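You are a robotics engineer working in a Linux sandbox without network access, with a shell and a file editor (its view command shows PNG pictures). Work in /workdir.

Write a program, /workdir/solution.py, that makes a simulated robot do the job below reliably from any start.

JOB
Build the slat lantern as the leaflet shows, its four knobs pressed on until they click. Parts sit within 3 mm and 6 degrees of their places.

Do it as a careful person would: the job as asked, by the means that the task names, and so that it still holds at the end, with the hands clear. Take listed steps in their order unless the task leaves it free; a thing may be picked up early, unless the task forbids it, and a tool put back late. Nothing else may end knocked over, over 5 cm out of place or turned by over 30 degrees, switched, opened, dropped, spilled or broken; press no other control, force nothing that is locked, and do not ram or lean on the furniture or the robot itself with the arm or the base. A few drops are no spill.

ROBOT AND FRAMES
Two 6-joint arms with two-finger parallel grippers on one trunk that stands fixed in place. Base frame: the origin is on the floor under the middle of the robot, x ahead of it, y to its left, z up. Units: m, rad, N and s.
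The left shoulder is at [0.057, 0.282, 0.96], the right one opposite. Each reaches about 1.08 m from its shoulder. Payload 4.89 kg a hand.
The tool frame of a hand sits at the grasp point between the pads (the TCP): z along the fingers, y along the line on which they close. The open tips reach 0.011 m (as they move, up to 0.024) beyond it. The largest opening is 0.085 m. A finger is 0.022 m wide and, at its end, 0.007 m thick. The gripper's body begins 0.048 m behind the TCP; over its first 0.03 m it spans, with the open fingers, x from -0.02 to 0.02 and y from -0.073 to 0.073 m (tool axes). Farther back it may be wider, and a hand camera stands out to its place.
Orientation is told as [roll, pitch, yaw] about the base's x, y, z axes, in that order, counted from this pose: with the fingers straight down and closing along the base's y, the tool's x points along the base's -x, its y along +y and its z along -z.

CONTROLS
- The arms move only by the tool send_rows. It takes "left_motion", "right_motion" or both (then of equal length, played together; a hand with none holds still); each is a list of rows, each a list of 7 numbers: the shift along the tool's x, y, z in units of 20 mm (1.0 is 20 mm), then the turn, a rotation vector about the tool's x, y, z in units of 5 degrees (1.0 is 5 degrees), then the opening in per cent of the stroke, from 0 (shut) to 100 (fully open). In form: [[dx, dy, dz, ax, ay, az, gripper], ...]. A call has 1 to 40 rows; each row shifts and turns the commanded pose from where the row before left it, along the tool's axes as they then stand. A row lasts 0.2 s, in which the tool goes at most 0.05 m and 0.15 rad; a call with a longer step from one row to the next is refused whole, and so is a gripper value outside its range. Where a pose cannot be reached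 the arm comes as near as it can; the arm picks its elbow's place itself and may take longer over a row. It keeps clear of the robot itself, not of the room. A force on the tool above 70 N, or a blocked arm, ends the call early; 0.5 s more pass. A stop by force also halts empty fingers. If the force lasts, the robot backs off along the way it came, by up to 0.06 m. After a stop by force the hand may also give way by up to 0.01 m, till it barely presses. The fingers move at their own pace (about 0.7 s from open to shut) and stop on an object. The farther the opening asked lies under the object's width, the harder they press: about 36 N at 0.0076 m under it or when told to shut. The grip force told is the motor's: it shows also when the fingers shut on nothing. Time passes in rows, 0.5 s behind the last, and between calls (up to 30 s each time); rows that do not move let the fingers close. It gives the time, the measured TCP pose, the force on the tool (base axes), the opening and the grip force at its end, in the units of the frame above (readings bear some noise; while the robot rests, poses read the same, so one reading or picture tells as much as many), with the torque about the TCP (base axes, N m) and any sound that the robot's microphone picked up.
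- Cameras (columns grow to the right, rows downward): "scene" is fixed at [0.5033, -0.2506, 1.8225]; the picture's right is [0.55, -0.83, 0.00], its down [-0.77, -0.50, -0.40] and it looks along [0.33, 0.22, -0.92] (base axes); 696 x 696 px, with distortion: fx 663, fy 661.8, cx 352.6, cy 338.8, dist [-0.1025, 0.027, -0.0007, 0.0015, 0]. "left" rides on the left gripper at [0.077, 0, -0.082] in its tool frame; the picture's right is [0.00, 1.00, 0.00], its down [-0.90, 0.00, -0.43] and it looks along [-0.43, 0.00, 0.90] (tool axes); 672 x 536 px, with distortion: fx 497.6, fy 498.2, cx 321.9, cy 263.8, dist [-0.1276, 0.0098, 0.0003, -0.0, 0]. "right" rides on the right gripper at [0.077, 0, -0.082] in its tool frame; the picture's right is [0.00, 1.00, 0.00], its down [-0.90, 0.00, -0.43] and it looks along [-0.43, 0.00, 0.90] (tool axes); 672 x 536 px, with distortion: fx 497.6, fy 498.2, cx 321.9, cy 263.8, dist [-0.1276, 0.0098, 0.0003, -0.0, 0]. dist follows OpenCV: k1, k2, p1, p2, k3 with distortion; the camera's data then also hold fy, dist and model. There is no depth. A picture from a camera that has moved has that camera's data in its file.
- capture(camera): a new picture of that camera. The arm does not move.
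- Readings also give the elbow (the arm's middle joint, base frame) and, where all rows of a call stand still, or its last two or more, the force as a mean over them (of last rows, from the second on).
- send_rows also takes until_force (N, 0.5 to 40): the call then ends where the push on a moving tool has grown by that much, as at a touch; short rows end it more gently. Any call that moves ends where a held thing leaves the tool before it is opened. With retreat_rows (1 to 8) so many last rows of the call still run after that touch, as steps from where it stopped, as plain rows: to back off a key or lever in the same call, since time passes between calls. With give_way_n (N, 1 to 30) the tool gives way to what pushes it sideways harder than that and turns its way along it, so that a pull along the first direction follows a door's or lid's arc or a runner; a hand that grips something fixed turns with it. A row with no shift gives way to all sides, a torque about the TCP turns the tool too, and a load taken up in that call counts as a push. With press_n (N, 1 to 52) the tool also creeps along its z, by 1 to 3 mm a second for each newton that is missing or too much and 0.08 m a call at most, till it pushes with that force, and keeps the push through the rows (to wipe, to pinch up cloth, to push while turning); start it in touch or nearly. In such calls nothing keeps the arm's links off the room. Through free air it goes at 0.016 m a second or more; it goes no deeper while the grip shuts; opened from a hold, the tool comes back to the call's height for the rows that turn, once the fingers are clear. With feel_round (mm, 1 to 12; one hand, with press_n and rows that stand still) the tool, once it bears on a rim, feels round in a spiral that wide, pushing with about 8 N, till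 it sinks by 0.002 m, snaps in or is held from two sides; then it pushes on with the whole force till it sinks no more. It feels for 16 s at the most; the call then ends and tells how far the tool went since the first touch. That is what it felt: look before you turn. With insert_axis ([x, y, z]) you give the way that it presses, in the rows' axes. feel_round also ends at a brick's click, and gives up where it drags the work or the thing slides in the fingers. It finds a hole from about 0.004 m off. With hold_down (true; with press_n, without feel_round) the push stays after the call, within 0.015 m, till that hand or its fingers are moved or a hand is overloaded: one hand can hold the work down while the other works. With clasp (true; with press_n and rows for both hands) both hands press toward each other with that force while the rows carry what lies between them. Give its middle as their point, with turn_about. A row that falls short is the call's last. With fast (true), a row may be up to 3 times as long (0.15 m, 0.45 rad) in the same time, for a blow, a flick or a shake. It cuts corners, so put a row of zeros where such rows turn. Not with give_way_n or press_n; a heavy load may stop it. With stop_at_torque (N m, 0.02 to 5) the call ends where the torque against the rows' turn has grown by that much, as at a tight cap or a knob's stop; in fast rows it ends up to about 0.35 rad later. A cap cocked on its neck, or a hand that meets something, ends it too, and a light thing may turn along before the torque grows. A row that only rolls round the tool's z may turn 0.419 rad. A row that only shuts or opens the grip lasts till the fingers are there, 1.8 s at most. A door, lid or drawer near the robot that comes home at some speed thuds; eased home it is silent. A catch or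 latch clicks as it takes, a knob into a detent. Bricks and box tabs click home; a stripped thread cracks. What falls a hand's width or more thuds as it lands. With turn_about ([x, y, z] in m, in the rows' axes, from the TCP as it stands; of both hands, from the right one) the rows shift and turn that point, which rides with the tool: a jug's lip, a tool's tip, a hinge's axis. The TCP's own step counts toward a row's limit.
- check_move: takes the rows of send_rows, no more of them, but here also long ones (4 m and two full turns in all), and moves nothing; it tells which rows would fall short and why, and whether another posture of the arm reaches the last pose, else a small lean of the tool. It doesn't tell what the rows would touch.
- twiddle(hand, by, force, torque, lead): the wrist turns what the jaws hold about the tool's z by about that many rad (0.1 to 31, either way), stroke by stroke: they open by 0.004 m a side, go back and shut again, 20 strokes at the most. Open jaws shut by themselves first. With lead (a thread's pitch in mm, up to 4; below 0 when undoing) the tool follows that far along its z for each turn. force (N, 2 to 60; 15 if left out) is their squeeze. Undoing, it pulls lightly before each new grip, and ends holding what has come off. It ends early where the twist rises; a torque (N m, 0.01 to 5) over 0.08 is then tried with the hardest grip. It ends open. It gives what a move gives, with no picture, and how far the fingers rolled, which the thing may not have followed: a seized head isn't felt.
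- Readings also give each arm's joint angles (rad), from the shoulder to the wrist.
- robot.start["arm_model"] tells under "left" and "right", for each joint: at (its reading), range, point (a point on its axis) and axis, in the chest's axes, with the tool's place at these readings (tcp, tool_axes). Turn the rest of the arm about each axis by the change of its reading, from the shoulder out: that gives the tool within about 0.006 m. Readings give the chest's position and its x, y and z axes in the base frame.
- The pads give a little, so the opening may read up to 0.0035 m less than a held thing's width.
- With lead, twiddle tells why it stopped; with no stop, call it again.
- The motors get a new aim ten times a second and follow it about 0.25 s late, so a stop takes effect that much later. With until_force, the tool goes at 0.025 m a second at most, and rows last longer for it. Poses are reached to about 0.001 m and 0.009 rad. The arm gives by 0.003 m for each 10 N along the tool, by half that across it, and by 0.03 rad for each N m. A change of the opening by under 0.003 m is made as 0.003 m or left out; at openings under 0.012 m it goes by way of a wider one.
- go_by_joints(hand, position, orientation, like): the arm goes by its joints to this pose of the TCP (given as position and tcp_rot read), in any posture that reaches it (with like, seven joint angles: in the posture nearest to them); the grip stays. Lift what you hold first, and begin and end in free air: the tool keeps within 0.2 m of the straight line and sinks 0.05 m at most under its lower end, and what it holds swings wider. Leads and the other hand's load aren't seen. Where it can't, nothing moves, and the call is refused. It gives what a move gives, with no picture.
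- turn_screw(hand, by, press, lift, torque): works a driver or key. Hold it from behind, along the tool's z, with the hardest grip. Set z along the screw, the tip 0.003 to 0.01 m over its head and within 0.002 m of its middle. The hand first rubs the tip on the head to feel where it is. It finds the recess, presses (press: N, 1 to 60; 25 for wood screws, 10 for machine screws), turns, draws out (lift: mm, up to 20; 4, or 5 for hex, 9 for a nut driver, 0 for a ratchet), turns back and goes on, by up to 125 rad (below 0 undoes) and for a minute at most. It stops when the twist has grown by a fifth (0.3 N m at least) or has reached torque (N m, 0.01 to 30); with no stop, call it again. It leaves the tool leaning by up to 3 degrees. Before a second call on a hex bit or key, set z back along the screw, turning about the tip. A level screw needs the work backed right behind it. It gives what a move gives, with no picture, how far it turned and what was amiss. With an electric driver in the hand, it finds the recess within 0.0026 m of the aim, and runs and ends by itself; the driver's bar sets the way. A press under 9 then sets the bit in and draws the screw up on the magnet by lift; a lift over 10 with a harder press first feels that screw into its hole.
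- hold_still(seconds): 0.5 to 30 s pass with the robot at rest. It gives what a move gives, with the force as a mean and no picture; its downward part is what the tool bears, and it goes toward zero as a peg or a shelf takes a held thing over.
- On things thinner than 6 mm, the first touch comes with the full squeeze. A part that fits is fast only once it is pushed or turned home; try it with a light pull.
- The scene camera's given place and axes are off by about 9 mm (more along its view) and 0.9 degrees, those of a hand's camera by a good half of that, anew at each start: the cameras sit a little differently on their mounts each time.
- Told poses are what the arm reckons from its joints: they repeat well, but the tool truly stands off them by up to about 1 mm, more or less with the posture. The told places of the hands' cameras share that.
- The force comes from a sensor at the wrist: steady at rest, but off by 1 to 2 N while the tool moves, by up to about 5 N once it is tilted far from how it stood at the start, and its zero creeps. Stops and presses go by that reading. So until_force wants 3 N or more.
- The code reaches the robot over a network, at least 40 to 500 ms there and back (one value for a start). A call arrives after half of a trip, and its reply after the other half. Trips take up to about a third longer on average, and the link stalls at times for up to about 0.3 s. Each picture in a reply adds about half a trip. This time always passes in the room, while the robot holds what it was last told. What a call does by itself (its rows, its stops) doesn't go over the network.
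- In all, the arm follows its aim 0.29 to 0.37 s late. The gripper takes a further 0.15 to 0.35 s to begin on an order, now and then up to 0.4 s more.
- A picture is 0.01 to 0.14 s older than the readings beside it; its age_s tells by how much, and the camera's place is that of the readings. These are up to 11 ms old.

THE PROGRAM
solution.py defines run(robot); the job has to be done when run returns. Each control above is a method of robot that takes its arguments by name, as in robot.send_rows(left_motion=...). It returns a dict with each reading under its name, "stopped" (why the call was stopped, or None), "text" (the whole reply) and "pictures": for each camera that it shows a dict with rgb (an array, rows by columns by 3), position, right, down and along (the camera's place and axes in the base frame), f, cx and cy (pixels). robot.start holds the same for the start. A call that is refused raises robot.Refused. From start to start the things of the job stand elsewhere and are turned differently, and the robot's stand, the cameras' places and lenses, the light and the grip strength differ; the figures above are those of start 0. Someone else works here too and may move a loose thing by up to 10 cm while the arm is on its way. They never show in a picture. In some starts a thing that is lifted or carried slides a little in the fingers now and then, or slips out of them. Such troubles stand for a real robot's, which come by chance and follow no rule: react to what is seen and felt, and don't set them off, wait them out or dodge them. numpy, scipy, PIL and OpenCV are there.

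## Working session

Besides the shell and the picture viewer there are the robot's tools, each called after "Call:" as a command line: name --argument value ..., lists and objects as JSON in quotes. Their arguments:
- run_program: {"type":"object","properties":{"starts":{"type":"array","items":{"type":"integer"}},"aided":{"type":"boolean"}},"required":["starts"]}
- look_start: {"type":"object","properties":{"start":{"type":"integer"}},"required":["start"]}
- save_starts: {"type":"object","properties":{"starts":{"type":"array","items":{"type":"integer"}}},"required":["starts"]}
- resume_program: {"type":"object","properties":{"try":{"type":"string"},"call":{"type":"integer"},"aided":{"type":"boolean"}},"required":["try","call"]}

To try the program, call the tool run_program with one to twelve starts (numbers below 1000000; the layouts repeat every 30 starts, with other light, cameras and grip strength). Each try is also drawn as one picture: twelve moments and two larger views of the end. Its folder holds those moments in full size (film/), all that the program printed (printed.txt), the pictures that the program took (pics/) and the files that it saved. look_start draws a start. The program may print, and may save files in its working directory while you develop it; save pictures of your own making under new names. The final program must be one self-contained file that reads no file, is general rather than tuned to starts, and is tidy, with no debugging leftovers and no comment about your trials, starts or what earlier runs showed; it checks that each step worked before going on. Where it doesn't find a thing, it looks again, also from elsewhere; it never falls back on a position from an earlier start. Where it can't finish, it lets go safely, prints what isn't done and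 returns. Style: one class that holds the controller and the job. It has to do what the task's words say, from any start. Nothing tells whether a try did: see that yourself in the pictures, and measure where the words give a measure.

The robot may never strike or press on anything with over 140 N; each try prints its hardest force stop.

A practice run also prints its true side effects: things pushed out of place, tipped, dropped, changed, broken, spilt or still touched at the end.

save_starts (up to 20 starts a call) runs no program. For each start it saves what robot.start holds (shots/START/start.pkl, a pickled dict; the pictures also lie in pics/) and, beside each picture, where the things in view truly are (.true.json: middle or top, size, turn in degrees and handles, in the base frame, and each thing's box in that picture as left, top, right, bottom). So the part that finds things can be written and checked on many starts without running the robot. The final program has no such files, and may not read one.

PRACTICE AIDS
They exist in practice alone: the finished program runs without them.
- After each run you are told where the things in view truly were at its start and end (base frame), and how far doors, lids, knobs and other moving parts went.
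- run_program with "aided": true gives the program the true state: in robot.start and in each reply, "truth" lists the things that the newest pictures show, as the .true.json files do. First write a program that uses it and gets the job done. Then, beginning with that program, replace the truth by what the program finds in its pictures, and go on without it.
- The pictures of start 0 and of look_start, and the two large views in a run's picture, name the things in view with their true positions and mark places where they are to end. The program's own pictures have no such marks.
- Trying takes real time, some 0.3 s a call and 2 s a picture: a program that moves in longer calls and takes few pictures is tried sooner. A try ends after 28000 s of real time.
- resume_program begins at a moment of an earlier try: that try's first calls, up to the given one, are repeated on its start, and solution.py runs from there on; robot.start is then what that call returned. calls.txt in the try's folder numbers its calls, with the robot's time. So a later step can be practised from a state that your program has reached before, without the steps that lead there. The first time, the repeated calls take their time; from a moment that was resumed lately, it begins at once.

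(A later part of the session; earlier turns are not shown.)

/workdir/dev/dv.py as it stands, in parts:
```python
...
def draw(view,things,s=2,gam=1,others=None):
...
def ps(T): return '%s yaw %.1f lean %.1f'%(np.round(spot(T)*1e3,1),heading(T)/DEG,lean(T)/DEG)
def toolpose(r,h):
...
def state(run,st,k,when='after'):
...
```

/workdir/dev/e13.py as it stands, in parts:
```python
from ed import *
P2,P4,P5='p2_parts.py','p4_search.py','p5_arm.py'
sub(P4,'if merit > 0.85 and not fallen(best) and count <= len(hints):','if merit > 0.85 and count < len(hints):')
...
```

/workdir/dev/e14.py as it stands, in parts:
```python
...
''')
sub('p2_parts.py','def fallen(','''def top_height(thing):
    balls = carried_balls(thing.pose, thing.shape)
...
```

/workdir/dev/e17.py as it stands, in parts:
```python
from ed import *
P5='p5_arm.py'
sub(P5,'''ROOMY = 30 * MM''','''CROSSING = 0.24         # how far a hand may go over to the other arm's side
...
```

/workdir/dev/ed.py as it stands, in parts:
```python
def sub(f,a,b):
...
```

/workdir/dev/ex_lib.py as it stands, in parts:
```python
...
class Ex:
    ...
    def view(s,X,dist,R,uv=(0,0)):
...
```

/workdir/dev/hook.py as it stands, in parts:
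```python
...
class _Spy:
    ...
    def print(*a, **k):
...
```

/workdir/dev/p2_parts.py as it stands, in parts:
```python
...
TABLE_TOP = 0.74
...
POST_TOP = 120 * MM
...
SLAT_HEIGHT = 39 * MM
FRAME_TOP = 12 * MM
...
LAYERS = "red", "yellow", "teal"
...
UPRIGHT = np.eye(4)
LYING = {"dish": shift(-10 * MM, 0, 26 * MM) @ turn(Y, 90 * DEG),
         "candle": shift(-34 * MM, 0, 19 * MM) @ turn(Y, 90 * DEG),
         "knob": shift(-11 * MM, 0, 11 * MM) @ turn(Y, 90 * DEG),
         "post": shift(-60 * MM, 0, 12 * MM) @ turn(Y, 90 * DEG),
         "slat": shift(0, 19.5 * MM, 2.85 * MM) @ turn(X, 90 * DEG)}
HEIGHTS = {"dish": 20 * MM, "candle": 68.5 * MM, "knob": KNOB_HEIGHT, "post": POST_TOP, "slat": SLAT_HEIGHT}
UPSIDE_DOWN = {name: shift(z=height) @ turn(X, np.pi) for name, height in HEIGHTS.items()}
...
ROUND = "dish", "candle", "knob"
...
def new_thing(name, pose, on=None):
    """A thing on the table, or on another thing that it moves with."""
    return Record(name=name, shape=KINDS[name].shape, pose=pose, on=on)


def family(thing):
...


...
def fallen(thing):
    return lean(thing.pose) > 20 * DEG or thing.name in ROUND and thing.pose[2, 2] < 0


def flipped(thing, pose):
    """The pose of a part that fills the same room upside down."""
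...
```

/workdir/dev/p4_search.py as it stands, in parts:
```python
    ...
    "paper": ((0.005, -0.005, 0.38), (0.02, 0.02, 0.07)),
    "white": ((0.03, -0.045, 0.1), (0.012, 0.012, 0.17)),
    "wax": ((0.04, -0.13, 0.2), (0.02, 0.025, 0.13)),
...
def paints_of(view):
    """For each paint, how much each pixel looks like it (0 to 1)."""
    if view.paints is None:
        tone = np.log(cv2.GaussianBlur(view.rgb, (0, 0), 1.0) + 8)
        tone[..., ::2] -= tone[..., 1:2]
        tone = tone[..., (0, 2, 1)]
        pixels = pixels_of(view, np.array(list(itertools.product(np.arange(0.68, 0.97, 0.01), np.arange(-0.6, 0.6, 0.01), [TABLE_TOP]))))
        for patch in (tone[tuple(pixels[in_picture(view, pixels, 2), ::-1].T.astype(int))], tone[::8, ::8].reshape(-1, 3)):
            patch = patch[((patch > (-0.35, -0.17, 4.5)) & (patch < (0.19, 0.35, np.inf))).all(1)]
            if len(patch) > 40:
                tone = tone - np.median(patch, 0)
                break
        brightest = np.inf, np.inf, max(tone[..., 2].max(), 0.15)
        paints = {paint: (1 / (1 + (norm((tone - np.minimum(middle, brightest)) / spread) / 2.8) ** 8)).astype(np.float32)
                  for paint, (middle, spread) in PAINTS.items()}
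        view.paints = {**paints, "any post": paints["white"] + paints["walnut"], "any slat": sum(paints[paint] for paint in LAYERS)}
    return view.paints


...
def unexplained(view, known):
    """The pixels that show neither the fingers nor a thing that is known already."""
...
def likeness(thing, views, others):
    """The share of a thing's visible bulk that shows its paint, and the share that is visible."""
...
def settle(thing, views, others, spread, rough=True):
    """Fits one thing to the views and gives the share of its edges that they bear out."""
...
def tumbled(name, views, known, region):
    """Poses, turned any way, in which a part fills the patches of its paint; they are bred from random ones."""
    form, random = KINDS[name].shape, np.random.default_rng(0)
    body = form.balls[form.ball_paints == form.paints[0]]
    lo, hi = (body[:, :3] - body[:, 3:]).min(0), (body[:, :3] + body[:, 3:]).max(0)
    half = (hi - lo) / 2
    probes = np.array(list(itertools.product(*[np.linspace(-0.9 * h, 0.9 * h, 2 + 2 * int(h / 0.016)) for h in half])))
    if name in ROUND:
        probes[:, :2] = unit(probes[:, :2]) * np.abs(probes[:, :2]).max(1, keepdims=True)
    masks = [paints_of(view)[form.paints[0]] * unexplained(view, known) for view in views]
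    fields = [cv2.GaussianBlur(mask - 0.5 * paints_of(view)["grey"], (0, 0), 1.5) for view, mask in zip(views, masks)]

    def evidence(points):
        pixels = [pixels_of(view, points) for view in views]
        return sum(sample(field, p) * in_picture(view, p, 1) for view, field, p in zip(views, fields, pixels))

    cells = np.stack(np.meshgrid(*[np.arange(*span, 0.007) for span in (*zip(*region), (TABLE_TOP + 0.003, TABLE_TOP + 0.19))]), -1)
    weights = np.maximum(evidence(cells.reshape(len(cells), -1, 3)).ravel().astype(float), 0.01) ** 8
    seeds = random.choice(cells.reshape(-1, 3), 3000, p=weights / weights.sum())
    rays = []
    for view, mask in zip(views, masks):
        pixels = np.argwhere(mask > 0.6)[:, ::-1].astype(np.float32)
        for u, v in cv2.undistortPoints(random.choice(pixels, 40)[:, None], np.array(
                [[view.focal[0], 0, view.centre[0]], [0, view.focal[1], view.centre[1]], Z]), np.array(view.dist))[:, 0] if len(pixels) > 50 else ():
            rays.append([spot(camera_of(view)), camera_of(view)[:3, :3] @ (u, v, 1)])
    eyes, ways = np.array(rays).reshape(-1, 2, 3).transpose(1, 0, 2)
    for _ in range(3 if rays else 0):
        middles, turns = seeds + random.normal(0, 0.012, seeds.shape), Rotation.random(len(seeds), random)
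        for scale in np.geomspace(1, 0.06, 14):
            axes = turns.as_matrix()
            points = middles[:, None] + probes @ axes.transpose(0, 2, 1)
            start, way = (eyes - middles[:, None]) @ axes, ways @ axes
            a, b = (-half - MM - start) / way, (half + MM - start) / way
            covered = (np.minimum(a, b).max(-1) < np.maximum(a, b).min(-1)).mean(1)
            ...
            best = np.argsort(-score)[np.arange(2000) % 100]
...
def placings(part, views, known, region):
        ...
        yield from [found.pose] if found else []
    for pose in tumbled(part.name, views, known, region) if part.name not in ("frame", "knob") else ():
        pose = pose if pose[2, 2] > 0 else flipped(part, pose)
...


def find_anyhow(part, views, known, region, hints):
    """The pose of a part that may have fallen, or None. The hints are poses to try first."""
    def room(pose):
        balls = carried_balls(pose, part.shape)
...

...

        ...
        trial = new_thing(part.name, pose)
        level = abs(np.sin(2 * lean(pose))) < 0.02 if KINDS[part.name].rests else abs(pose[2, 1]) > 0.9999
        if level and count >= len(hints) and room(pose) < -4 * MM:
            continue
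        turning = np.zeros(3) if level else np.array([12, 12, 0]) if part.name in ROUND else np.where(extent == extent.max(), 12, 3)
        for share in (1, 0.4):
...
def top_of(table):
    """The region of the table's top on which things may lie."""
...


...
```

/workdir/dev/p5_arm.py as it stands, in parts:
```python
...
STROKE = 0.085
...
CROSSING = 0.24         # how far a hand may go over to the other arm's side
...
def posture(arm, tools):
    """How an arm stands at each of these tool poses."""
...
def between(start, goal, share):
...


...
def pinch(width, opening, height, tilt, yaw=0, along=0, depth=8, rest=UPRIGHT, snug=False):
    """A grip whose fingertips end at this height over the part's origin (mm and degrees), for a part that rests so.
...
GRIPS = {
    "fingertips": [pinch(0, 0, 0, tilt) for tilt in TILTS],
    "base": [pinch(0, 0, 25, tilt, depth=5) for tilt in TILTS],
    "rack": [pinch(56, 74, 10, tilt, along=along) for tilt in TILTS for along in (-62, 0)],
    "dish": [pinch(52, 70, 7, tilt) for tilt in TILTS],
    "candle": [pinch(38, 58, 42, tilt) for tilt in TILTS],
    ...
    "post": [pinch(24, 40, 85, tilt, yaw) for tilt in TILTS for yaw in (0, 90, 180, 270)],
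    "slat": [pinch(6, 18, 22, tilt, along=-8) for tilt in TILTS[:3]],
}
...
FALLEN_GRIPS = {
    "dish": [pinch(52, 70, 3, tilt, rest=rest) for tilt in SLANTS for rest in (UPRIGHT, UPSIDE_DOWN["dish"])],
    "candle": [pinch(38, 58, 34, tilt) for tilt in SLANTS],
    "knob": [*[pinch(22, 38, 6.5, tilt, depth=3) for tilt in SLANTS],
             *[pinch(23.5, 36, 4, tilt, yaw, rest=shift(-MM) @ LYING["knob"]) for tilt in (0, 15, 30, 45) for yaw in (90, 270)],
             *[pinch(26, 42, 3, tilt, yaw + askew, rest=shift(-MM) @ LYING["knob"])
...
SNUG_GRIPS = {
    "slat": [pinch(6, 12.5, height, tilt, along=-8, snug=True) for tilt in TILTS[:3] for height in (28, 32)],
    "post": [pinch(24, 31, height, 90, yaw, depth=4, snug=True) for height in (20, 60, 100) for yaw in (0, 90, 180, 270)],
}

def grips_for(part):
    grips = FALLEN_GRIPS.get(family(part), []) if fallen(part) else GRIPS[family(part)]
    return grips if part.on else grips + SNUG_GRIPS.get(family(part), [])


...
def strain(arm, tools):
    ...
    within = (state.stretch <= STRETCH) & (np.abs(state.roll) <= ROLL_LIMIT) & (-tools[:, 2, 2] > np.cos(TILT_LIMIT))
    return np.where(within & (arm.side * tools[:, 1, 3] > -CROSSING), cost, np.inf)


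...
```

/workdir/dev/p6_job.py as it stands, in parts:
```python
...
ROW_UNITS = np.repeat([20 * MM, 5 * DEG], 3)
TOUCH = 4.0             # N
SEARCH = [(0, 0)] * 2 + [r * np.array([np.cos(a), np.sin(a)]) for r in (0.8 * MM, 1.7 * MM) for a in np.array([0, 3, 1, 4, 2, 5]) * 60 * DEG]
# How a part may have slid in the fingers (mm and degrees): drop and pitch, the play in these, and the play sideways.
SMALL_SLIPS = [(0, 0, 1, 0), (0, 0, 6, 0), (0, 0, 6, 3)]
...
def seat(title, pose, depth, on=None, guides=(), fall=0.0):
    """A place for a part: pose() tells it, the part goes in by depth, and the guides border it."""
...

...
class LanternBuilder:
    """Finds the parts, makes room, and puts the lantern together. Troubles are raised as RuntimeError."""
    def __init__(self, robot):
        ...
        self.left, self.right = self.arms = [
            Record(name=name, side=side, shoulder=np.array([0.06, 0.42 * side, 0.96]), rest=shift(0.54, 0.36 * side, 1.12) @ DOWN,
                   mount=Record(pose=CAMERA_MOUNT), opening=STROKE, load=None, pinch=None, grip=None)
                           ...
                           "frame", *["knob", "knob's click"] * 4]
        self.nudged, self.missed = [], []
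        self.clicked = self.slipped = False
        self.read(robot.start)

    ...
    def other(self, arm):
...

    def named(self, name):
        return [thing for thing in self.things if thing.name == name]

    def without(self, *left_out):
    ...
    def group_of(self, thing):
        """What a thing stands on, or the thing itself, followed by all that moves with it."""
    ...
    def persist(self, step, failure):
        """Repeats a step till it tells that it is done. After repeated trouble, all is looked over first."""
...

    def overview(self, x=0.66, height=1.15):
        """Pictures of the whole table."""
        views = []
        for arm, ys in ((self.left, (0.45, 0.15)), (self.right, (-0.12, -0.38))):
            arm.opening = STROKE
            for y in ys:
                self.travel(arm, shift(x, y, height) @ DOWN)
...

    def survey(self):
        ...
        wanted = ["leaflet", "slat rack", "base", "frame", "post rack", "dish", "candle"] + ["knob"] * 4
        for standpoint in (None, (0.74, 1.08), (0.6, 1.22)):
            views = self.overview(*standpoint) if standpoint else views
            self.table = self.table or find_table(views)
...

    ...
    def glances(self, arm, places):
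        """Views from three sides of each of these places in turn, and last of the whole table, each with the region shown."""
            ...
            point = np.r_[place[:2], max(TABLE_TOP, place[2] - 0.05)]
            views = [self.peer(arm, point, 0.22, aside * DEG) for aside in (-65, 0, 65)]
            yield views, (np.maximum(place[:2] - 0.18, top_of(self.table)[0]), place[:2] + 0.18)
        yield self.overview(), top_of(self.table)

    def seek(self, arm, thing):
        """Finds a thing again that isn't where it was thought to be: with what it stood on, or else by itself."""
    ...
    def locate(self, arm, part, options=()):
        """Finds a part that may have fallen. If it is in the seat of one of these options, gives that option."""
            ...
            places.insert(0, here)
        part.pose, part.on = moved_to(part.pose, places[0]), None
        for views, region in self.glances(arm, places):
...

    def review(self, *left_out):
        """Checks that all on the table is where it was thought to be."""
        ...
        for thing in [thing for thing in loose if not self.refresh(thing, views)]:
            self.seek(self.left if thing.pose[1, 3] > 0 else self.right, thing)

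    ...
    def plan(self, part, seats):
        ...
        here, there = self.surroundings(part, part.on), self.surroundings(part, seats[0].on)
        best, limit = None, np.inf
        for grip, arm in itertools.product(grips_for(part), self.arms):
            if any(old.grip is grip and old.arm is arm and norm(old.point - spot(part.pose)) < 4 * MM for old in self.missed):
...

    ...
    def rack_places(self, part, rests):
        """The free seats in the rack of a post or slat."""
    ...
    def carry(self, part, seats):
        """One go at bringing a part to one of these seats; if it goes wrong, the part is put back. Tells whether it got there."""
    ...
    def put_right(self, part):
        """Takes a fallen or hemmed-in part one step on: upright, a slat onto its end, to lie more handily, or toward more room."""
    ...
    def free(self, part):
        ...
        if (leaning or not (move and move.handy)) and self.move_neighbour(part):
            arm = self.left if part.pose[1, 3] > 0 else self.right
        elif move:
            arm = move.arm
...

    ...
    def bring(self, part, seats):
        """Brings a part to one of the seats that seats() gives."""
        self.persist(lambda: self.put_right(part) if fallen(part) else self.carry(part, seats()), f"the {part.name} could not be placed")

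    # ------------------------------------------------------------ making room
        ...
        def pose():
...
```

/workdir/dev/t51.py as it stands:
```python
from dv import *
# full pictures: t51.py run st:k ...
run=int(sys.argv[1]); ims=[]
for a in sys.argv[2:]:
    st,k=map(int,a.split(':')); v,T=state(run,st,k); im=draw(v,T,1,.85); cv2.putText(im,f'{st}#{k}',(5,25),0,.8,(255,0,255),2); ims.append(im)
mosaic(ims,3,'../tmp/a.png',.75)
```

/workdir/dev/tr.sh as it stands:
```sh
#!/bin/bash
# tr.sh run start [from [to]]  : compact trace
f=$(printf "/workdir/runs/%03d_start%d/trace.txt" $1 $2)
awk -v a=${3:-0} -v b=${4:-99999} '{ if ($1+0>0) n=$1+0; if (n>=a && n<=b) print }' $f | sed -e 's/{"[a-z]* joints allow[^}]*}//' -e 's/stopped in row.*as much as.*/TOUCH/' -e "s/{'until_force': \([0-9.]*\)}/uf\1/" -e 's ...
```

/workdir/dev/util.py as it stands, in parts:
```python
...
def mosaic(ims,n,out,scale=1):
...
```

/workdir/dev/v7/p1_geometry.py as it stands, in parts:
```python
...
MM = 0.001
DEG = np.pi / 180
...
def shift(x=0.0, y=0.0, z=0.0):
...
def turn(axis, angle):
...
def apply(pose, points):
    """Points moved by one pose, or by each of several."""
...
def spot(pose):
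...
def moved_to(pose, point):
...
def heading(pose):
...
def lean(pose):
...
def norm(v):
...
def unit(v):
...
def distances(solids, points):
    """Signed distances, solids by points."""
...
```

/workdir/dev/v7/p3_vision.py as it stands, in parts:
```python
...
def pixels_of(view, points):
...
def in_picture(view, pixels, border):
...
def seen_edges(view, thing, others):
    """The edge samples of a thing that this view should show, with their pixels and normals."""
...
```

View /workdir/tmp/a.png

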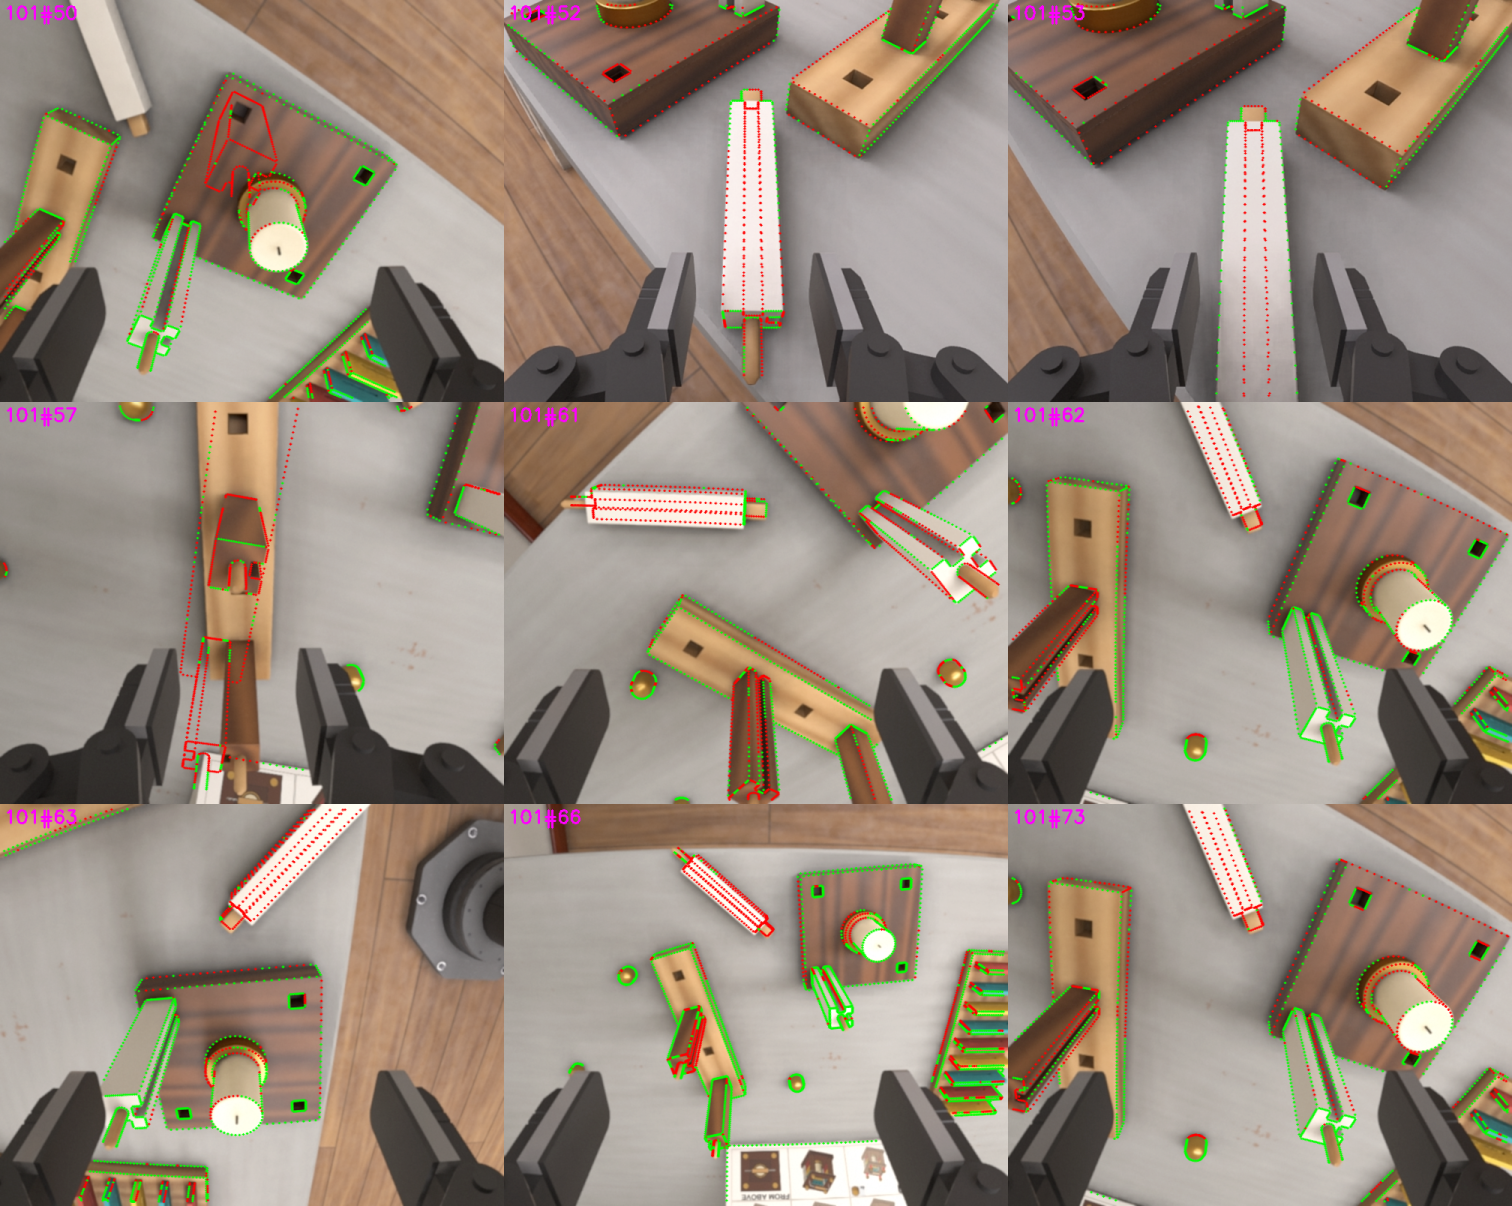

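```bash
cd /workdir/dev; cat > t62.py <<'E'
from dv import *
run,st=26,101
for ks in ((49,50,51),(61,62,63)):
    V=[state(run,st,k,'before') for k in ks]; T=V[-1][1]; V=[v for v,_ in V]
    part=[t for t in T if t.name=='corner post' and t.on is None][0]; known=[t for t in T if t is not part]
    true=new_thing('corner post',shift(.7051,-.1009,.752)@turn(Z,np.arctan2(-.75,-.66))@turn(Y,90*DEG))
    for k in range(4):
        t=new_thing('corner post',true.pose@turn(Z,k*90*DEG)); s=settle(t,V,known,(3,3,3,.2,.2,4)); print(ks,k,'%.2f'%s,ps(t.pose),t.pose[:3,0],likeness(t,V,known))
    for v in V:
        p=pixels_of(v,apply(true.pose,np.array([[0,0,.03],[0,0,.06]])))
        if in_picture(v,p,2).all(): print(v.rgb[int(p[0,1]),int(p[0,0])], {k:float(m[int(p[0,1]),int(p[0,0])].round(2)) for k,m in paints_of(v).items() if k in('white','paper','grey','wax')})
    c=np.mean([apply(v.tool,(0.015,0,0.22)) for v in V],0)[:2]
    for P in tumbled('corner post',V,known,(np.maximum(c-.18,[.61,-1]),c+.18)): print('  tumbled',ps(P),P[:3,2])
E
OMP_NUM_THREADS=1 python t62.py
```

```text
(49, 50, 51) 0 0.89 [ 705.2 -100.9  750.8] yaw -40.5 lean 90.0 [ 0. -0. -1.] (np.float64(0.9041737236833702), np.float64(1.7393364928909953))
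(49, 50, 51) 1 0.73 [ 705.1 -100.9  750.8] yaw -41.6 lean 90.0 [ 0.75 -0.66  0.  ] (np.float64(0.9000744963345463), np.float64(1.7298578199052133))
(49, 50, 51) 2 0.68 [ 705.1 -101.   750.7] yaw 147.9 lean 90.0 [-0.  0.  1.] (np.float64(0.8730385297105395), np.float64(1.7677725118483412))
(49, 50, 51) 3 0.82 [ 705.2 -101.   750.7] yaw 138.4 lean 90.0 [-0.75  0.66 -0.  ] (np.float64(0.8677364908854167), np.float64(1.7772511848341233))
[226. 213. 198.] {'grey': 0.019999999552965164, 'paper': 0.9700000286102295, 'white': 0.8999999761581421, 'wax': 0.029999999329447746}
[215. 203. 188.] {'grey': 0.05999999865889549, 'paper': 0.25, 'white': 0.9900000095367432, 'wax': 0.05000000074505806}
  tumbled [ 709.1 -100.5  754.3] yaw 128.1 lean 87.1 [-0.7  -0.71  0.05]
  tumbled [ 624.5 -185.7  760.2] yaw -52.1 lean 86.9 [ 0.7   0.71 -0.05]
  tumbled [ 709.3 -101.1  753.5] yaw -55.0 lean 86.1 [-0.71 -0.7   0.07]
(61, 62, 63) 0 0.76 [ 704.8 -100.9  752.2] yaw -27.7 lean 90.0 [ 0. -0. -1.] (np.float64(0.13150470661667157), np.float64(2.5118483412322274))
(61, 62, 63) 1 0.60 [ 704.8 -100.9  752.3] yaw -41.6 lean 90.0 [ 0.75 -0.66  0.  ] (np.float64(0.10989917113334785), np.float64(2.5071090047393363))
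(61, 62, 63) 2 0.61 [ 704.8 -100.9  752.3] yaw 148.8 lean 90.0 [-0.  0.  1.] (np.float64(0.08810945767075268), np.float64(2.5402843601895735))
(61, 62, 63) 3 0.77 [ 704.8 -100.9  752.2] yaw 138.4 lean 90.0 [-0.75  0.66 -0.  ] (np.float64(0.09923522210431943), np.float64(2.5450236966824646))
[254. 243. 229.] {'grey': 0.009999999776482582, 'paper': 1.0, 'white': 0.03999999910593033, 'wax': 0.0}
[243. 232. 219.] {'grey': 0.019999999552965164, 'paper': 1.0, 'white': 0.07000000029802322, 'wax': 0.009999999776482582}
[253. 240. 226.] {'grey': 0.019999999552965164, 'paper': 1.0, 'white': 0.23000000417232513, 'wax': 0.009999999776482582}
  tumbled [ 714.6 -168.7 1021.4] yaw 75.0 lean 67.9 [-0.57  0.73 -0.38]
  tumbled [632.1 -80.3 959. ] yaw -150.1 lean 66.5 [ 0.64 -0.66  0.4 ]
  tumbled [642.4 -59.6 990.9] yaw -153.9 lean 89.9 [ 0.44 -0.9   0.  ]
```

```bash
cd /workdir/dev; for s in 97 102; do cat ../runs/026_start$s/printed.txt | cut -c1-160 | tail -16; done;  W=190 ./tr.sh 26 97 | awk '/DROP frame/{f=1} f' | grep "LOOK\|FOUND\|PRINT" | cut -c1-135 | sed -n 1,24p; W=190 ./tr.sh 26 102 | awk '/DROP knob/{f=1} f' | grep "LOOK\|FOUND\|PRINT" | cut -c1-135 | tail -32 | head -24
```

```text
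t213 looking for the corner post
t520 the red slat has slipped out of the fingers
t520 looking for the red slat
t1062 DROP frame row 12/22 [766.0, 52.0, 1011.0]
t1073 the frame has slipped out of the fingers
t1073 looking for the frame
t1114 the frame is not to be found
t1124 looking for the frame
t1158 the frame is not to be found
t1179 the frame can't be taken up
t1224 the frame can't be taken up
t1268 the frame can't be taken up
t1311 CRASH ['persist', '<lambda>', 'carry', 'bring_nearer', 'put_right', 'free']
t1311 Stopped: the frame can't be taken up
t1341 Not done: frame, knob, knob's click, knob, knob's click, knob, knob's click, knob, knob's click
end t1341 calls 718 pics 198 cpu 180
t1020 looking for the red slat
t1062 the fingers missed the red slat
t1278 DROP red slat row 2/23 [660.0, 142.0, 903.0]
t1288 the red slat has slipped out of the fingers
t1288 looking for the red slat
t1727 DROP knob row 15/24 [676.0, -63.0, 1004.0]
t1739 the knob has slipped out of the fingers
t1739 looking for the knob
t1749 the knob can't be taken up
t1749 the knob can't be taken up
t1800 looking for the knob
t1815 the knob can't be taken up
t1866 CRASH ['install', 'bring', 'persist', '<lambda>', 'put_right', 'free']
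t1866 Stopped: the knob can't be taken up
t1901 Not done: knob, knob's click, knob, knob's click, knob, knob's click, knob, knob's click
end t1901 calls 928 pics 258 cpu 357
PRINT DROP frame row 12/22 [766.0,52.0,1011.0]
PRINT the frame has slipped out of the fingers
PRINT looking for the frame
636 LOOK#162 left locate/glances/peer
638 LOOK#163 left locate/glances/peer
640 LOOK#164 left locate/glances/peer
 FOUND frame None 0.90/123
642 LOOK#165 left locate/glances/peer
644 LOOK#166 left locate/glances/peer
646 LOOK#167 left locate/glances/peer
 FOUND frame None 0.90/123
648 LOOK#168 left locate/glances/overview
650 LOOK#169 left locate/glances/overview
653 LOOK#170 right locate/glances/overview
655 LOOK#171 right locate/glances/overview
 FOUND frame None 0.90/123
PRINT the frame is not to be found
657 LOOK#172 right take/take/reach_for
PRINT looking for the frame
660 LOOK#173 right take/take/reach_for/seek/locate/glances/peer
662 LOOK#174 right take/take/reach_for/seek/locate/glances/peer
664 LOOK#175 right take/take/reach_for/seek/locate/glances/peer
 FOUND frame None 0.39/552
667 LOOK#176 left take/take/reach_for/seek/locate/glances/overview
PRINT DROP knob row 15/24 [676.0,-63.0,1004.0]
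PRINT the knob has slipped out of the fingers
PRINT looking for the knob
894 LOOK#242 right locate/glances/peer
896 LOOK#243 right locate/glances/peer
898 LOOK#244 right locate/glances/peer
 FOUND knob ([704.2,-70.9,779.5],'z',[0.19,-0.98,0.0],'x',[0.0,-0.0,-1.0]) 0.79/78
PRINT the knob can't be taken up
PRINT the knob can't be taken up
901 LOOK#245 left install/bring/review/overview
903 LOOK#246 left install/bring/review/overview
906 LOOK#247 right install/bring/review/overview
908 LOOK#248 right install/bring/review/overview
PRINT looking for the knob
910 LOOK#249 right install/bring/review/seek/locate/glances/peer
912 LOOK#250 right install/bring/review/seek/locate/glances/peer
914 LOOK#251 right install/bring/review/seek/locate/glances/peer
 FOUND knob ([703.3,-70.0,782.3],'z',[0.17,-0.99,-0.0],'x',[-0.0,0.0,-1.0]) 0.71/80
PRINT the knob can't be taken up
917 LOOK#252 left install/bring/review/overview
919 LOOK#253 left install/bring/review/overview
922 LOOK#254 right install/bring/review/overview
924 LOOK#255 right install/bring/review/overview
PRINT CRASH ['install','bring','persist','<lambda>','put_right','free']
```

```bash
cd /workdir/dev; python t51.py 26 97:162 97:163 97:164 102:242 102:243 102:244
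```

```text
(no output)
```

View /workdir/tmp/a.png

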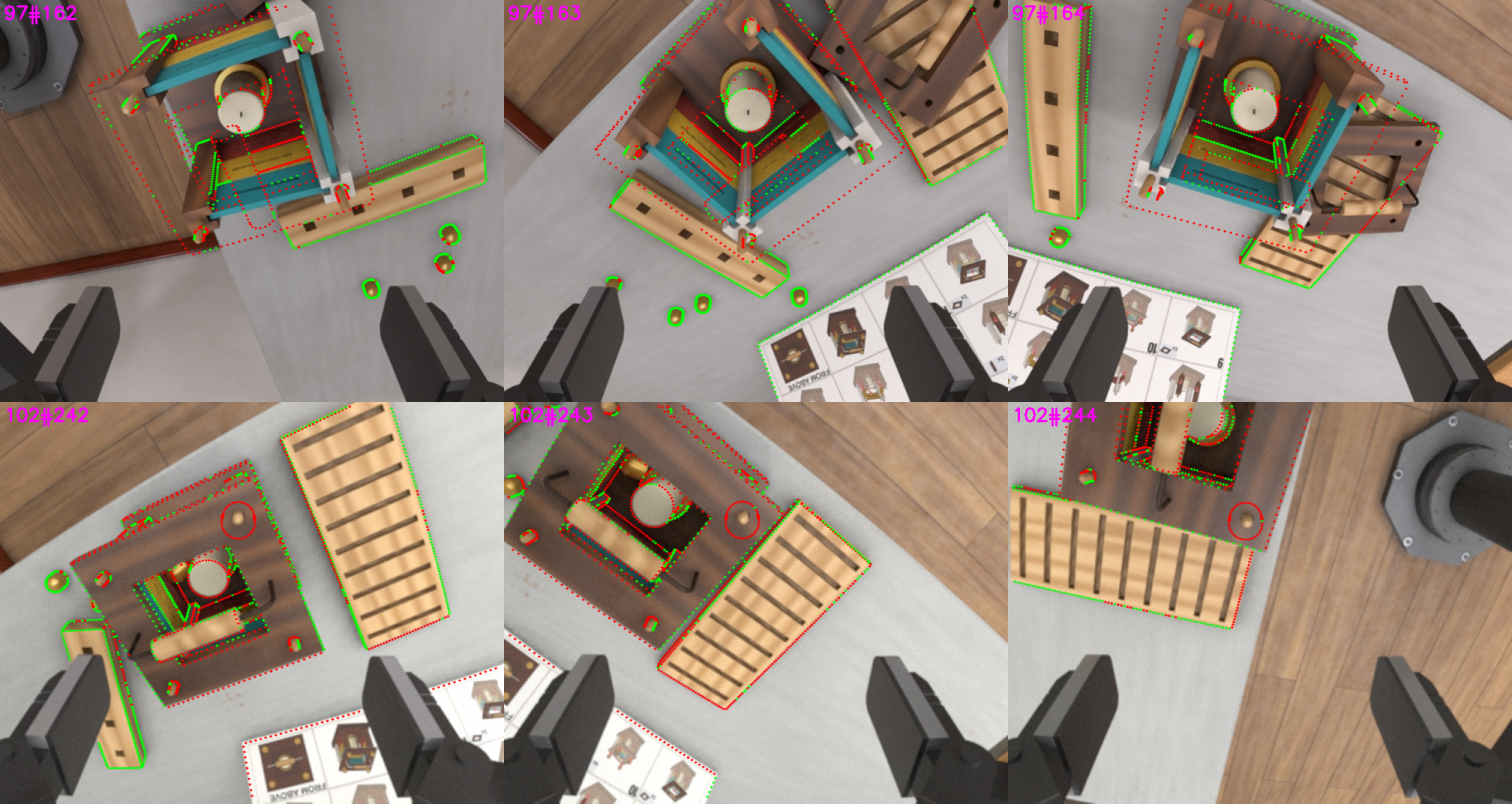

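```bash
cd /workdir/dev; mkdir -p v8 && cp p[1-6]_*.py v8/; cat > t63.py <<'E'
from dv import *
def tone_of(view):
    tone = np.log(cv2.GaussianBlur(view.rgb, (0, 0), 1.0) + 8)
    tone[..., ::2] -= tone[..., 1:2]
    tone = tone[..., (0, 2, 1)]
    pixels = pixels_of(view, np.array(list(itertools.product(np.arange(0.68, 0.97, 0.01), np.arange(-0.6, 0.6, 0.01), [TABLE_TOP]))))
    for patch in (tone[tuple(pixels[in_picture(view, pixels, 2), ::-1].T.astype(int))], tone[::8, ::8].reshape(-1, 3)):
        patch = patch[((patch > (-0.35, -0.17, 4.5)) & (patch < (0.19, 0.35, np.inf))).all(1)]
        if len(patch) > 40:
            return tone - np.median(patch, 0), np.median(patch,0), len(patch)
    return tone,None,0
if __name__=='__main__':
  true=shift(.7051,-.1009,.752)@turn(Z,np.arctan2(-.75,-.66))@turn(Y,90*DEG)
  for k in (49,50,51,52,53,61,62,63,66,67,72,73,74):
    v,T=state(26,101,k,'before'); t,m,n=tone_of(v)
    p=pixels_of(v,apply(true,np.array([[-.012,0,z] for z in (.02,.05,.08,.1)])))
    p=p[in_picture(v,p,2)].astype(int)
    if len(p): print(k,v.rgb[p[:,1],p[:,0]].mean(0),np.round(t[p[:,1],p[:,0]].mean(0)*1000),np.round(m*1000),n)
E
python t63.py
```

```text
49 [220.75 208.5  192.75] [ 17. -29. 268.] [  40.  -44. 5107.] 947
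50 [213.67 201.   186.  ] [ 19. -36. 161.] [  40.  -40. 5182.] 819
52 [246.75 234.   230.5 ] [  3. -10. 391.] [  46.   -5. 5101.] 349
53 [210.5  199.75 196.  ] [  5. -12. 348.] [  48.   -6. 4980.] 254
61 [251.5  241.25 227.5 ] [  0. -10. 434.] [  41.  -46. 5085.] 1033
62 [242.   231.   217.67] [  3. -14. 380.] [  41.  -43. 5095.] 920
63 [254.5  248.   233.75] [-16. -16. 404.] [  41.  -42. 5144.] 708
66 [255.   254.25 241.75] [-36.  -6. 421.] [  39.  -43. 5147.] 1664
67 [254.5  254.75 254.5 ] [-38.  42. 364.] [  38.  -42. 5207.] 1607
72 [255.   251.5  237.75] [-29. -10. 428.] [  41.  -46. 5132.] 1038
73 [250.33 239.67 226.33] [  2. -12. 389.] [  41.  -43. 5122.] 934
74 [254.25 247.25 232.25] [-12. -17. 404.] [  41.  -42. 5137.] 717
```

```bash
cd /workdir/dev; cat > t64.py <<'E'
from dv import *
B=LanternBuilder(_R) if 0 else None
from dv import _R
B=LanternBuilder(_R); out=[]
for d in sorted(glob.glob('/workdir/runs/0[12][0-9]_start*')):
    if not os.path.exists(d+'/moves.pkl'): continue
    for m in pickle.load(open(d+'/moves.pkl','rb')):
        h=m[2]; arm=getattr(B,h); T=toolpose(m[5],h); o=np.array(m[5][B.other(arm).name+'_position'])
        if norm(o-spot(B.other(arm).rest))>.02: continue
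        c=posture(arm,T[None]).centres[0]; dist=norm(np.c_[c[:,:2]-o[:2],np.minimum(c[:,2]-o[2],0)]).min()
        bad='other arm' in m[5]['text']
        if dist<.2 or bad: out.append((round(dist,3),d[-12:],m[0],bad,m[1].split('/')[-3:]))
out.sort()
for o in out[:6]+[o for o in out if o[3]]: print(o)
print(len(out), np.histogram([o[0] for o in out],np.arange(.04,.21,.02))[0])
E
python t64.py
```

```text
(np.float64(0.105), '026_start101', 199, True, ['glances', 'peer', 'travel'])
(np.float64(0.116), '/016_start29', 98, True, ['glances', 'peer', 'travel'])
(np.float64(0.159), '/016_start29', 138, False, ['let_go', 'back_off', 'glide'])
(np.float64(0.164), '/022_start89', 29, False, ['take', 'reach_for', 'travel'])
(np.float64(0.166), '026_start101', 198, False, ['take', 'reach_for', 'glide'])
(np.float64(0.176), '/016_start29', 124, False, ['put', 'steer', 'glide'])
(np.float64(0.105), '026_start101', 199, True, ['glances', 'peer', 'travel'])
(np.float64(0.116), '/016_start29', 98, True, ['glances', 'peer', 'travel'])
29 [ 0  0  0  2  0  1 14 12]
```

```bash
cd /workdir/dev; cat > e19.py <<'E'
from ed import *
P2,P4,P5='p2_parts.py','p4_search.py','p5_arm.py'
# glare
sub(P4,'''    "white": ((0.03''','''    "glare": ((-0.01, -0.02, 0.42), (0.02, 0.028, 0.05)),
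    "white": ((0.03''')
sub(P4,'''        view.paints = {**paints, "any post": paints["white"] + paints["walnut"], "any slat": sum(paints[paint] for paint in LAYERS)}
''','''        view.paints = {**paints, "any post": paints["white"] + paints["walnut"], "any slat": sum(paints[paint] for paint in LAYERS),
                       **{pale: np.maximum(paints[pale], paints["glare"] - paints["grey"]) for pale in ("white", "wax")}}
''')
# frame, posts
sub(P2,'''"post": POST_TOP, "slat": SLAT_HEIGHT}''','''"post": POST_TOP, "slat": SLAT_HEIGHT,
           "frame": FRAME_TOP}''')
sub(P2,'''    return lean(thing.pose) > 20 * DEG or thing.name in ROUND and thing.pose[2, 2] < 0
''','''    up = thing.pose[2, 2]
    return (abs(up) if family(thing) == "slat" else up) < np.cos((60 if thing.name == "frame" else 20) * DEG)
''')
sub(P2,'''pose=pose, on=on)''','''pose=pose, on=on, lost=False)''')
sub(P4,'''    if name in ROUND:
        probes[:, :2] = unit(probes[:, :2]) * np.abs(probes[:, :2]).max(1, keepdims=True)
''','''    if name in ROUND:
        probes[:, :2] = unit(probes[:, :2]) * np.abs(probes[:, :2]).max(1, keepdims=True)
    probes = probes[distances(form.solids, probes + (lo + hi) / 2).min(0) < MM]
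''')
sub(P4,'''        middles, turns = seeds + random.normal(0, 0.012, seeds.shape), Rotation.random(len(seeds), random)
''','''        turns = Rotation.random(len(seeds), random)
        middles = seeds + random.normal(0, 0.012, seeds.shape) - (name == "frame") * turns.apply(random.choice(probes, len(seeds)))
''')
between(P4,'''    for pose in tumbled(part.name, views, known, region) if''','''

def find_anyhow''','''    for pose in tumbled(part.name, views, known, region) if part.name != "knob" else ():
        ways = [pose if pose[2, 2] > 0 else flipped(part, pose)]
        middle = apply(pose, HEIGHTS[family(part)] / 2 * Z)
        if family(part) == "slat" and abs(pose[2, 1]) > 0.8:
            ways.insert(0, shift(*middle - 2.85 * MM * Z) @ turn(Z, heading(pose)) @ LYING["slat"])
        if family(part) == "post" and lean(pose) > 75 * DEG:
            ways.insert(0, shift(*middle - 12 * MM * Z) @ turn(Z, np.arctan2(pose[1, 2], pose[0, 2])) @ LYING["post"])
        if part.name == "frame" or family(part) != "slat" and lean(pose) > 40 * DEG:
            ways += [flipped(part, way) for way in ways]
        quarters = {"post": 4, "frame": 2}.get(family(part), 1)
        yield from [way @ turn(Z, k * 90 * DEG) for way in ways for k in range(quarters)]
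''')
sub(P4,'''else abs(pose[2, 1]) > 0.9999''','''else np.abs(pose[2, :2]).max() > 0.9999''')
sub(P4,'''np.where(extent == extent.max(), 12, 3)''','''np.where(extent > 0.9 * extent.max(), 12, 3)''')
# arms
sub(P5,'''    return np.where(within & (arm.side * tools[:, 1, 3] > -CROSSING), cost, np.inf)''',
'''    crossed = (-arm.side * np.c_[tools[:, 1, 3], state.centres[:, :, 1]]).max(1)
    return np.where(within & (crossed < CROSSING), cost, np.inf)''')
sub(J,'rest=shift(0.54, 0.36 * side, 1.12)','rest=shift(0.54, 0.42 * side, 1.12)')
sub(P5,'''"slat": [pinch(6, 18, 22, tilt, along=-8)''','''"slat": [pinch(6, 14, 22, tilt, along=-8)''')
sub(P5,'''def grips_for(part):
    grips = FALLEN_GRIPS.get(family(part), []) if fallen(part) else GRIPS[family(part)]
    return grips if part.on else grips + SNUG_GRIPS.get(family(part), [])
''','''def grips_for(part, snug=True):
    grips = FALLEN_GRIPS.get(family(part), []) if fallen(part) else GRIPS[family(part)]
    return grips + snug * SNUG_GRIPS.get(family(part), [])
''')
sub(J,'''        best, limit = None, np.inf
        for grip, arm in itertools.product(grips_for(part), self.arms):''','''        snug = not part.on or any(lean(thing.pose) > 4 * DEG for thing in self.group_of(part))
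        best, limit = None, np.inf
        for grip, arm in itertools.product(grips_for(part, snug), self.arms):''')
# locate
between(J,'''        part.pose, part.on = moved_to(part.pose, places[0]), None''','''    def review(''','''        last, part.pose, part.on, part.lost = part.pose, moved_to(part.pose, places[0]), None, True
        for views, region in self.glances(arm, places):
            pose = find_anyhow(part, views, self.without(part), region, [*hints, last])
            if pose is not None:
                break
        else:
            self.vain_searches += 1
            raise RuntimeError(f"the {part.name} is not to be found")
        part.pose, part.lost = pose, False
        for option, hint in zip(options, hints):
            if norm((spot(pose) - spot(hint)) * (1, 1, 0.6)) < 2.5 * MM and pose[:3, 2] @ hint[:3, 2] > np.cos(3 * DEG):
                part.on = option.seat.on
                return option
        for slot in self.rack_places(part, [UPRIGHT]) if family(part) == "slat" and not fallen(part) else ():
            if norm(spot(pose) - spot(slot.pose())) < 4 * MM:
                part.on = slot.on
        return None

''')
sub(J,'''self.seek(self.left if thing.pose[1, 3] > 0 else self.right, thing)''','''self.seek(self.arm_near(thing), thing)''')
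sub(J,'''            arm = self.left if part.pose[1, 3] > 0 else self.right
''','''            arm = self.arm_near(part)
''')
sub(J,'''    def named(self, name):''','''    def arm_near(self, thing):
        return self.left if thing.pose[1, 3] > 0 else self.right

    def named(self, name):''')
sub(J,'''        self.nudged, self.missed = [], []
''','''        self.nudged, self.missed = [], []
        self.vain_searches = 0
''')
sub(J,'''        self.persist(lambda: self.put_right(part) if fallen(part) else self.carry(part, seats()), f"the {part.name} could not be placed")
''','''        def step():
            if part.lost:
                self.locate(self.arm_near(part), part)
            return self.put_right(part) if fallen(part) else self.carry(part, seats())

        self.persist(step, f"the {part.name} could not be placed")
''')
sub(J,'''    def overview(self, x=0.66, height=1.15):
        """Pictures of the whole table."""
        views = []
''','''    def overview(self, standpoint=0):
        """Pictures of the whole table."""
        views, (x, height) = [], STANDPOINTS[standpoint % len(STANDPOINTS)]
''')
sub(J,'''        for standpoint in (None, (0.74, 1.08), (0.6, 1.22)):
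            views = self.overview(*standpoint) if standpoint else views''','''        for standpoint in range(len(STANDPOINTS)):
            views = self.overview(standpoint) if standpoint else views''')
sub(J,'''TOUCH = 4.0             # N
''','''TOUCH = 4.0             # N
STANDPOINTS = (0.66, 1.15), (0.74, 1.08), (0.6, 1.22)    # x and z of a hand that looks over the table
''')
sub(J,'''        arm.opening = STROKE
        for place in places:''','''        arm.opening, swing = STROKE, (0, 33, -33)[self.vain_searches % 3]
        for place in places:''')
sub(J,'''0.22, aside * DEG) for aside in (-65, 0, 65)]''','''0.22, (swing + aside) * DEG) for aside in (-65, 0, 65)]''')
sub(J,'''        yield self.overview(), top_of(self.table)
''','''        yield self.overview(self.vain_searches), top_of(self.table)
        self.vain_searches += 1
''')
sub(J,'''        else:
            self.vain_searches += 1
            raise''','''        else:
            raise''')
E
python e19.py && ./mk.sh final && grep -n "fallen(" p*.py | cut -c1-170; cat > t65.py <<'E'
from dv import *
ims=[]
for run,st,ks,name in ((26,101,(49,50,51),'corner post'),(26,101,(61,62,63),'corner post'),(26,101,(64,65,66,67),'corner post'),(26,97,(162,163,164),'frame'),(26,97,(165,166,167),'frame'),(26,97,(168,169,170,171),'frame')):
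    V=[state(run,st,k,'before') for k in ks]; T=V[-1][1]; V=[v for v,_ in V]
    part=[t for t in T if t.name==name and t.on is None][0]; known=[t for t in T if t is not part]
    c=np.mean([apply(v.tool,(0.015,0,0.22)) for v in V],0)[:2]; reg=(np.maximum(c-.18,[.61,-1]),c+.18) if len(ks)==3 else (np.array([.62,-.68]),np.array([1.23,.68]))
    t0=time.time(); got=find_anyhow(part,V,known,reg,[])
    print(st,ks,None if got is None else (ps(got),got[:3,0],'%.2f'%settle(new_thing(name,got),V,known,(.1,)*6,False)),'%.0fs'%(time.time()-t0))
    if got is not None:
        part.pose=got; v=max(V,key=lambda v:len(seen_edges(v,part,known).points)); ims.append(draw(v,[part],1,.85,known))
mosaic(ims,3,'../tmp/a.png',.7)
E
OMP_NUM_THREADS=1 python t65.py
```

```text
2154 ../solution.py
p2_parts.py:190:def fallen(thing):
p4_search.py:129:    if thing.name in ROUND and not fallen(thing):
p5_arm.py:170:    grips = FALLEN_GRIPS.get(family(part), []) if fallen(part) else GRIPS[family(part)]
p5_arm.py:178:    return np.array(poses + [flipped(part, pose) for pose in poses if family(part) == "slat" and fallen(part)])
p6_job.py:307:            known = [other for other in self.without(*group) if not fallen(other)]
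p6_job.py:340:        for slot in self.rack_places(part, [UPRIGHT]) if family(part) == "slat" and not fallen(part) else ():
p6_job.py:527:        on_end = family(arm.load) == "slat" and fallen(arm.load)    # its length below the fingers is hard to see
p6_job.py:591:        for yaw in range(0, 360, 45) if not seats and fallen(part) and family(part) in LYING else ():
p6_job.py:685:            return self.put_right(part) if fallen(part) else self.carry(part, seats())
101 (49, 50, 51) ('[ 705.2 -100.9  750.8] yaw -28.9 lean 90.0', array([ 0., -0., -1.]), '0.88') 10s
101 (61, 62, 63) ('[ 704.8 -100.9  752.3] yaw 138.4 lean 90.0', array([-0.75,  0.66, -0.  ]), '0.78') 11s
101 (64, 65, 66, 67) ('[ 704.9 -100.8  750.5] yaw -72.8 lean 90.0', array([ 0., -0., -1.]), '0.66') 9s
97 (162, 163, 164) None 9s
97 (165, 166, 167) None 6s
97 (168, 169, 170, 171) None 10s
```

```bash
cd /workdir/dev; grep -n -i "frame" ../runs/026_start97/printed.txt | head; ls ../runs/026_start97; cat > t66.py <<'E'
from dv import *
ims=[]
for run,st,ks,name in ((26,97,(162,163,164),'frame'),(26,97,(168,169,170,171),'frame')):
    V=[state(run,st,k,'before') for k in ks]; T=V[-1][1]; V=[v for v,_ in V]
    part=[t for t in T if t.name==name and t.on is None][0]; known=[t for t in T if t is not part]
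    c=np.mean([apply(v.tool,(0.015,0,0.22)) for v in V],0)[:2]; reg=(np.maximum(c-.18,[.61,-1]),c+.18) if len(ks)==3 else (np.array([.62,-.68]),np.array([1.23,.68]))
    print(reg)
    for P in tumbled(name,V,known,reg): print('  tumbled',ps(P),P[:3,2])
    for v in V[:3]:
        m=paints_of(v)['walnut']*unexplained(v,known); im=v.rgb[:,:,::-1].astype(np.uint8).copy(); im[m>.6]=(255,0,255); ims.append(im)
mosaic(ims,3,'../tmp/a.png',.7)
E
OMP_NUM_THREADS=1 python t66.py
```

```text
9:t1062 DROP frame row 12/22 [766.0, 52.0, 1011.0]
10:t1073 the frame has slipped out of the fingers
11:t1073 looking for the frame
12:t1114 the frame is not to be found
13:t1124 looking for the frame
14:t1158 the frame is not to be found
15:t1179 the frame can't be taken up
16:t1224 the frame can't be taken up
17:t1268 the frame can't be taken up
19:t1311 Stopped: the frame can't be taken up
calls.txt
film
film.png
moves.pkl
pics
printed.txt
solution.py
states.pkl
trace.txt
(array([ 0.61, -0.28]), array([0.88, 0.08]))
  tumbled [622.4 -51.8 968. ] yaw -81.4 lean 88.0 [ 0.78 -0.62  0.04]
  tumbled [621.9 -51.7 969. ] yaw 96.8 lean 88.5 [ 0.79 -0.61  0.03]
  tumbled [632.  -60.8 960.9] yaw -128.6 lean 88.8 [-0.78  0.63  0.02]
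(array([ 0.62, -0.68]), array([1.23, 0.68]))
  tumbled [753.1  57.4 749.1] yaw -65.5 lean 6.7 [-0.11 -0.04  0.99]
  tumbled [752.5  57.2 750. ] yaw 114.8 lean 5.1 [-0.08 -0.04  1.  ]
  tumbled [752.3  57.7 750. ] yaw -65.9 lean 5.9 [-0.1  -0.03  0.99]
```

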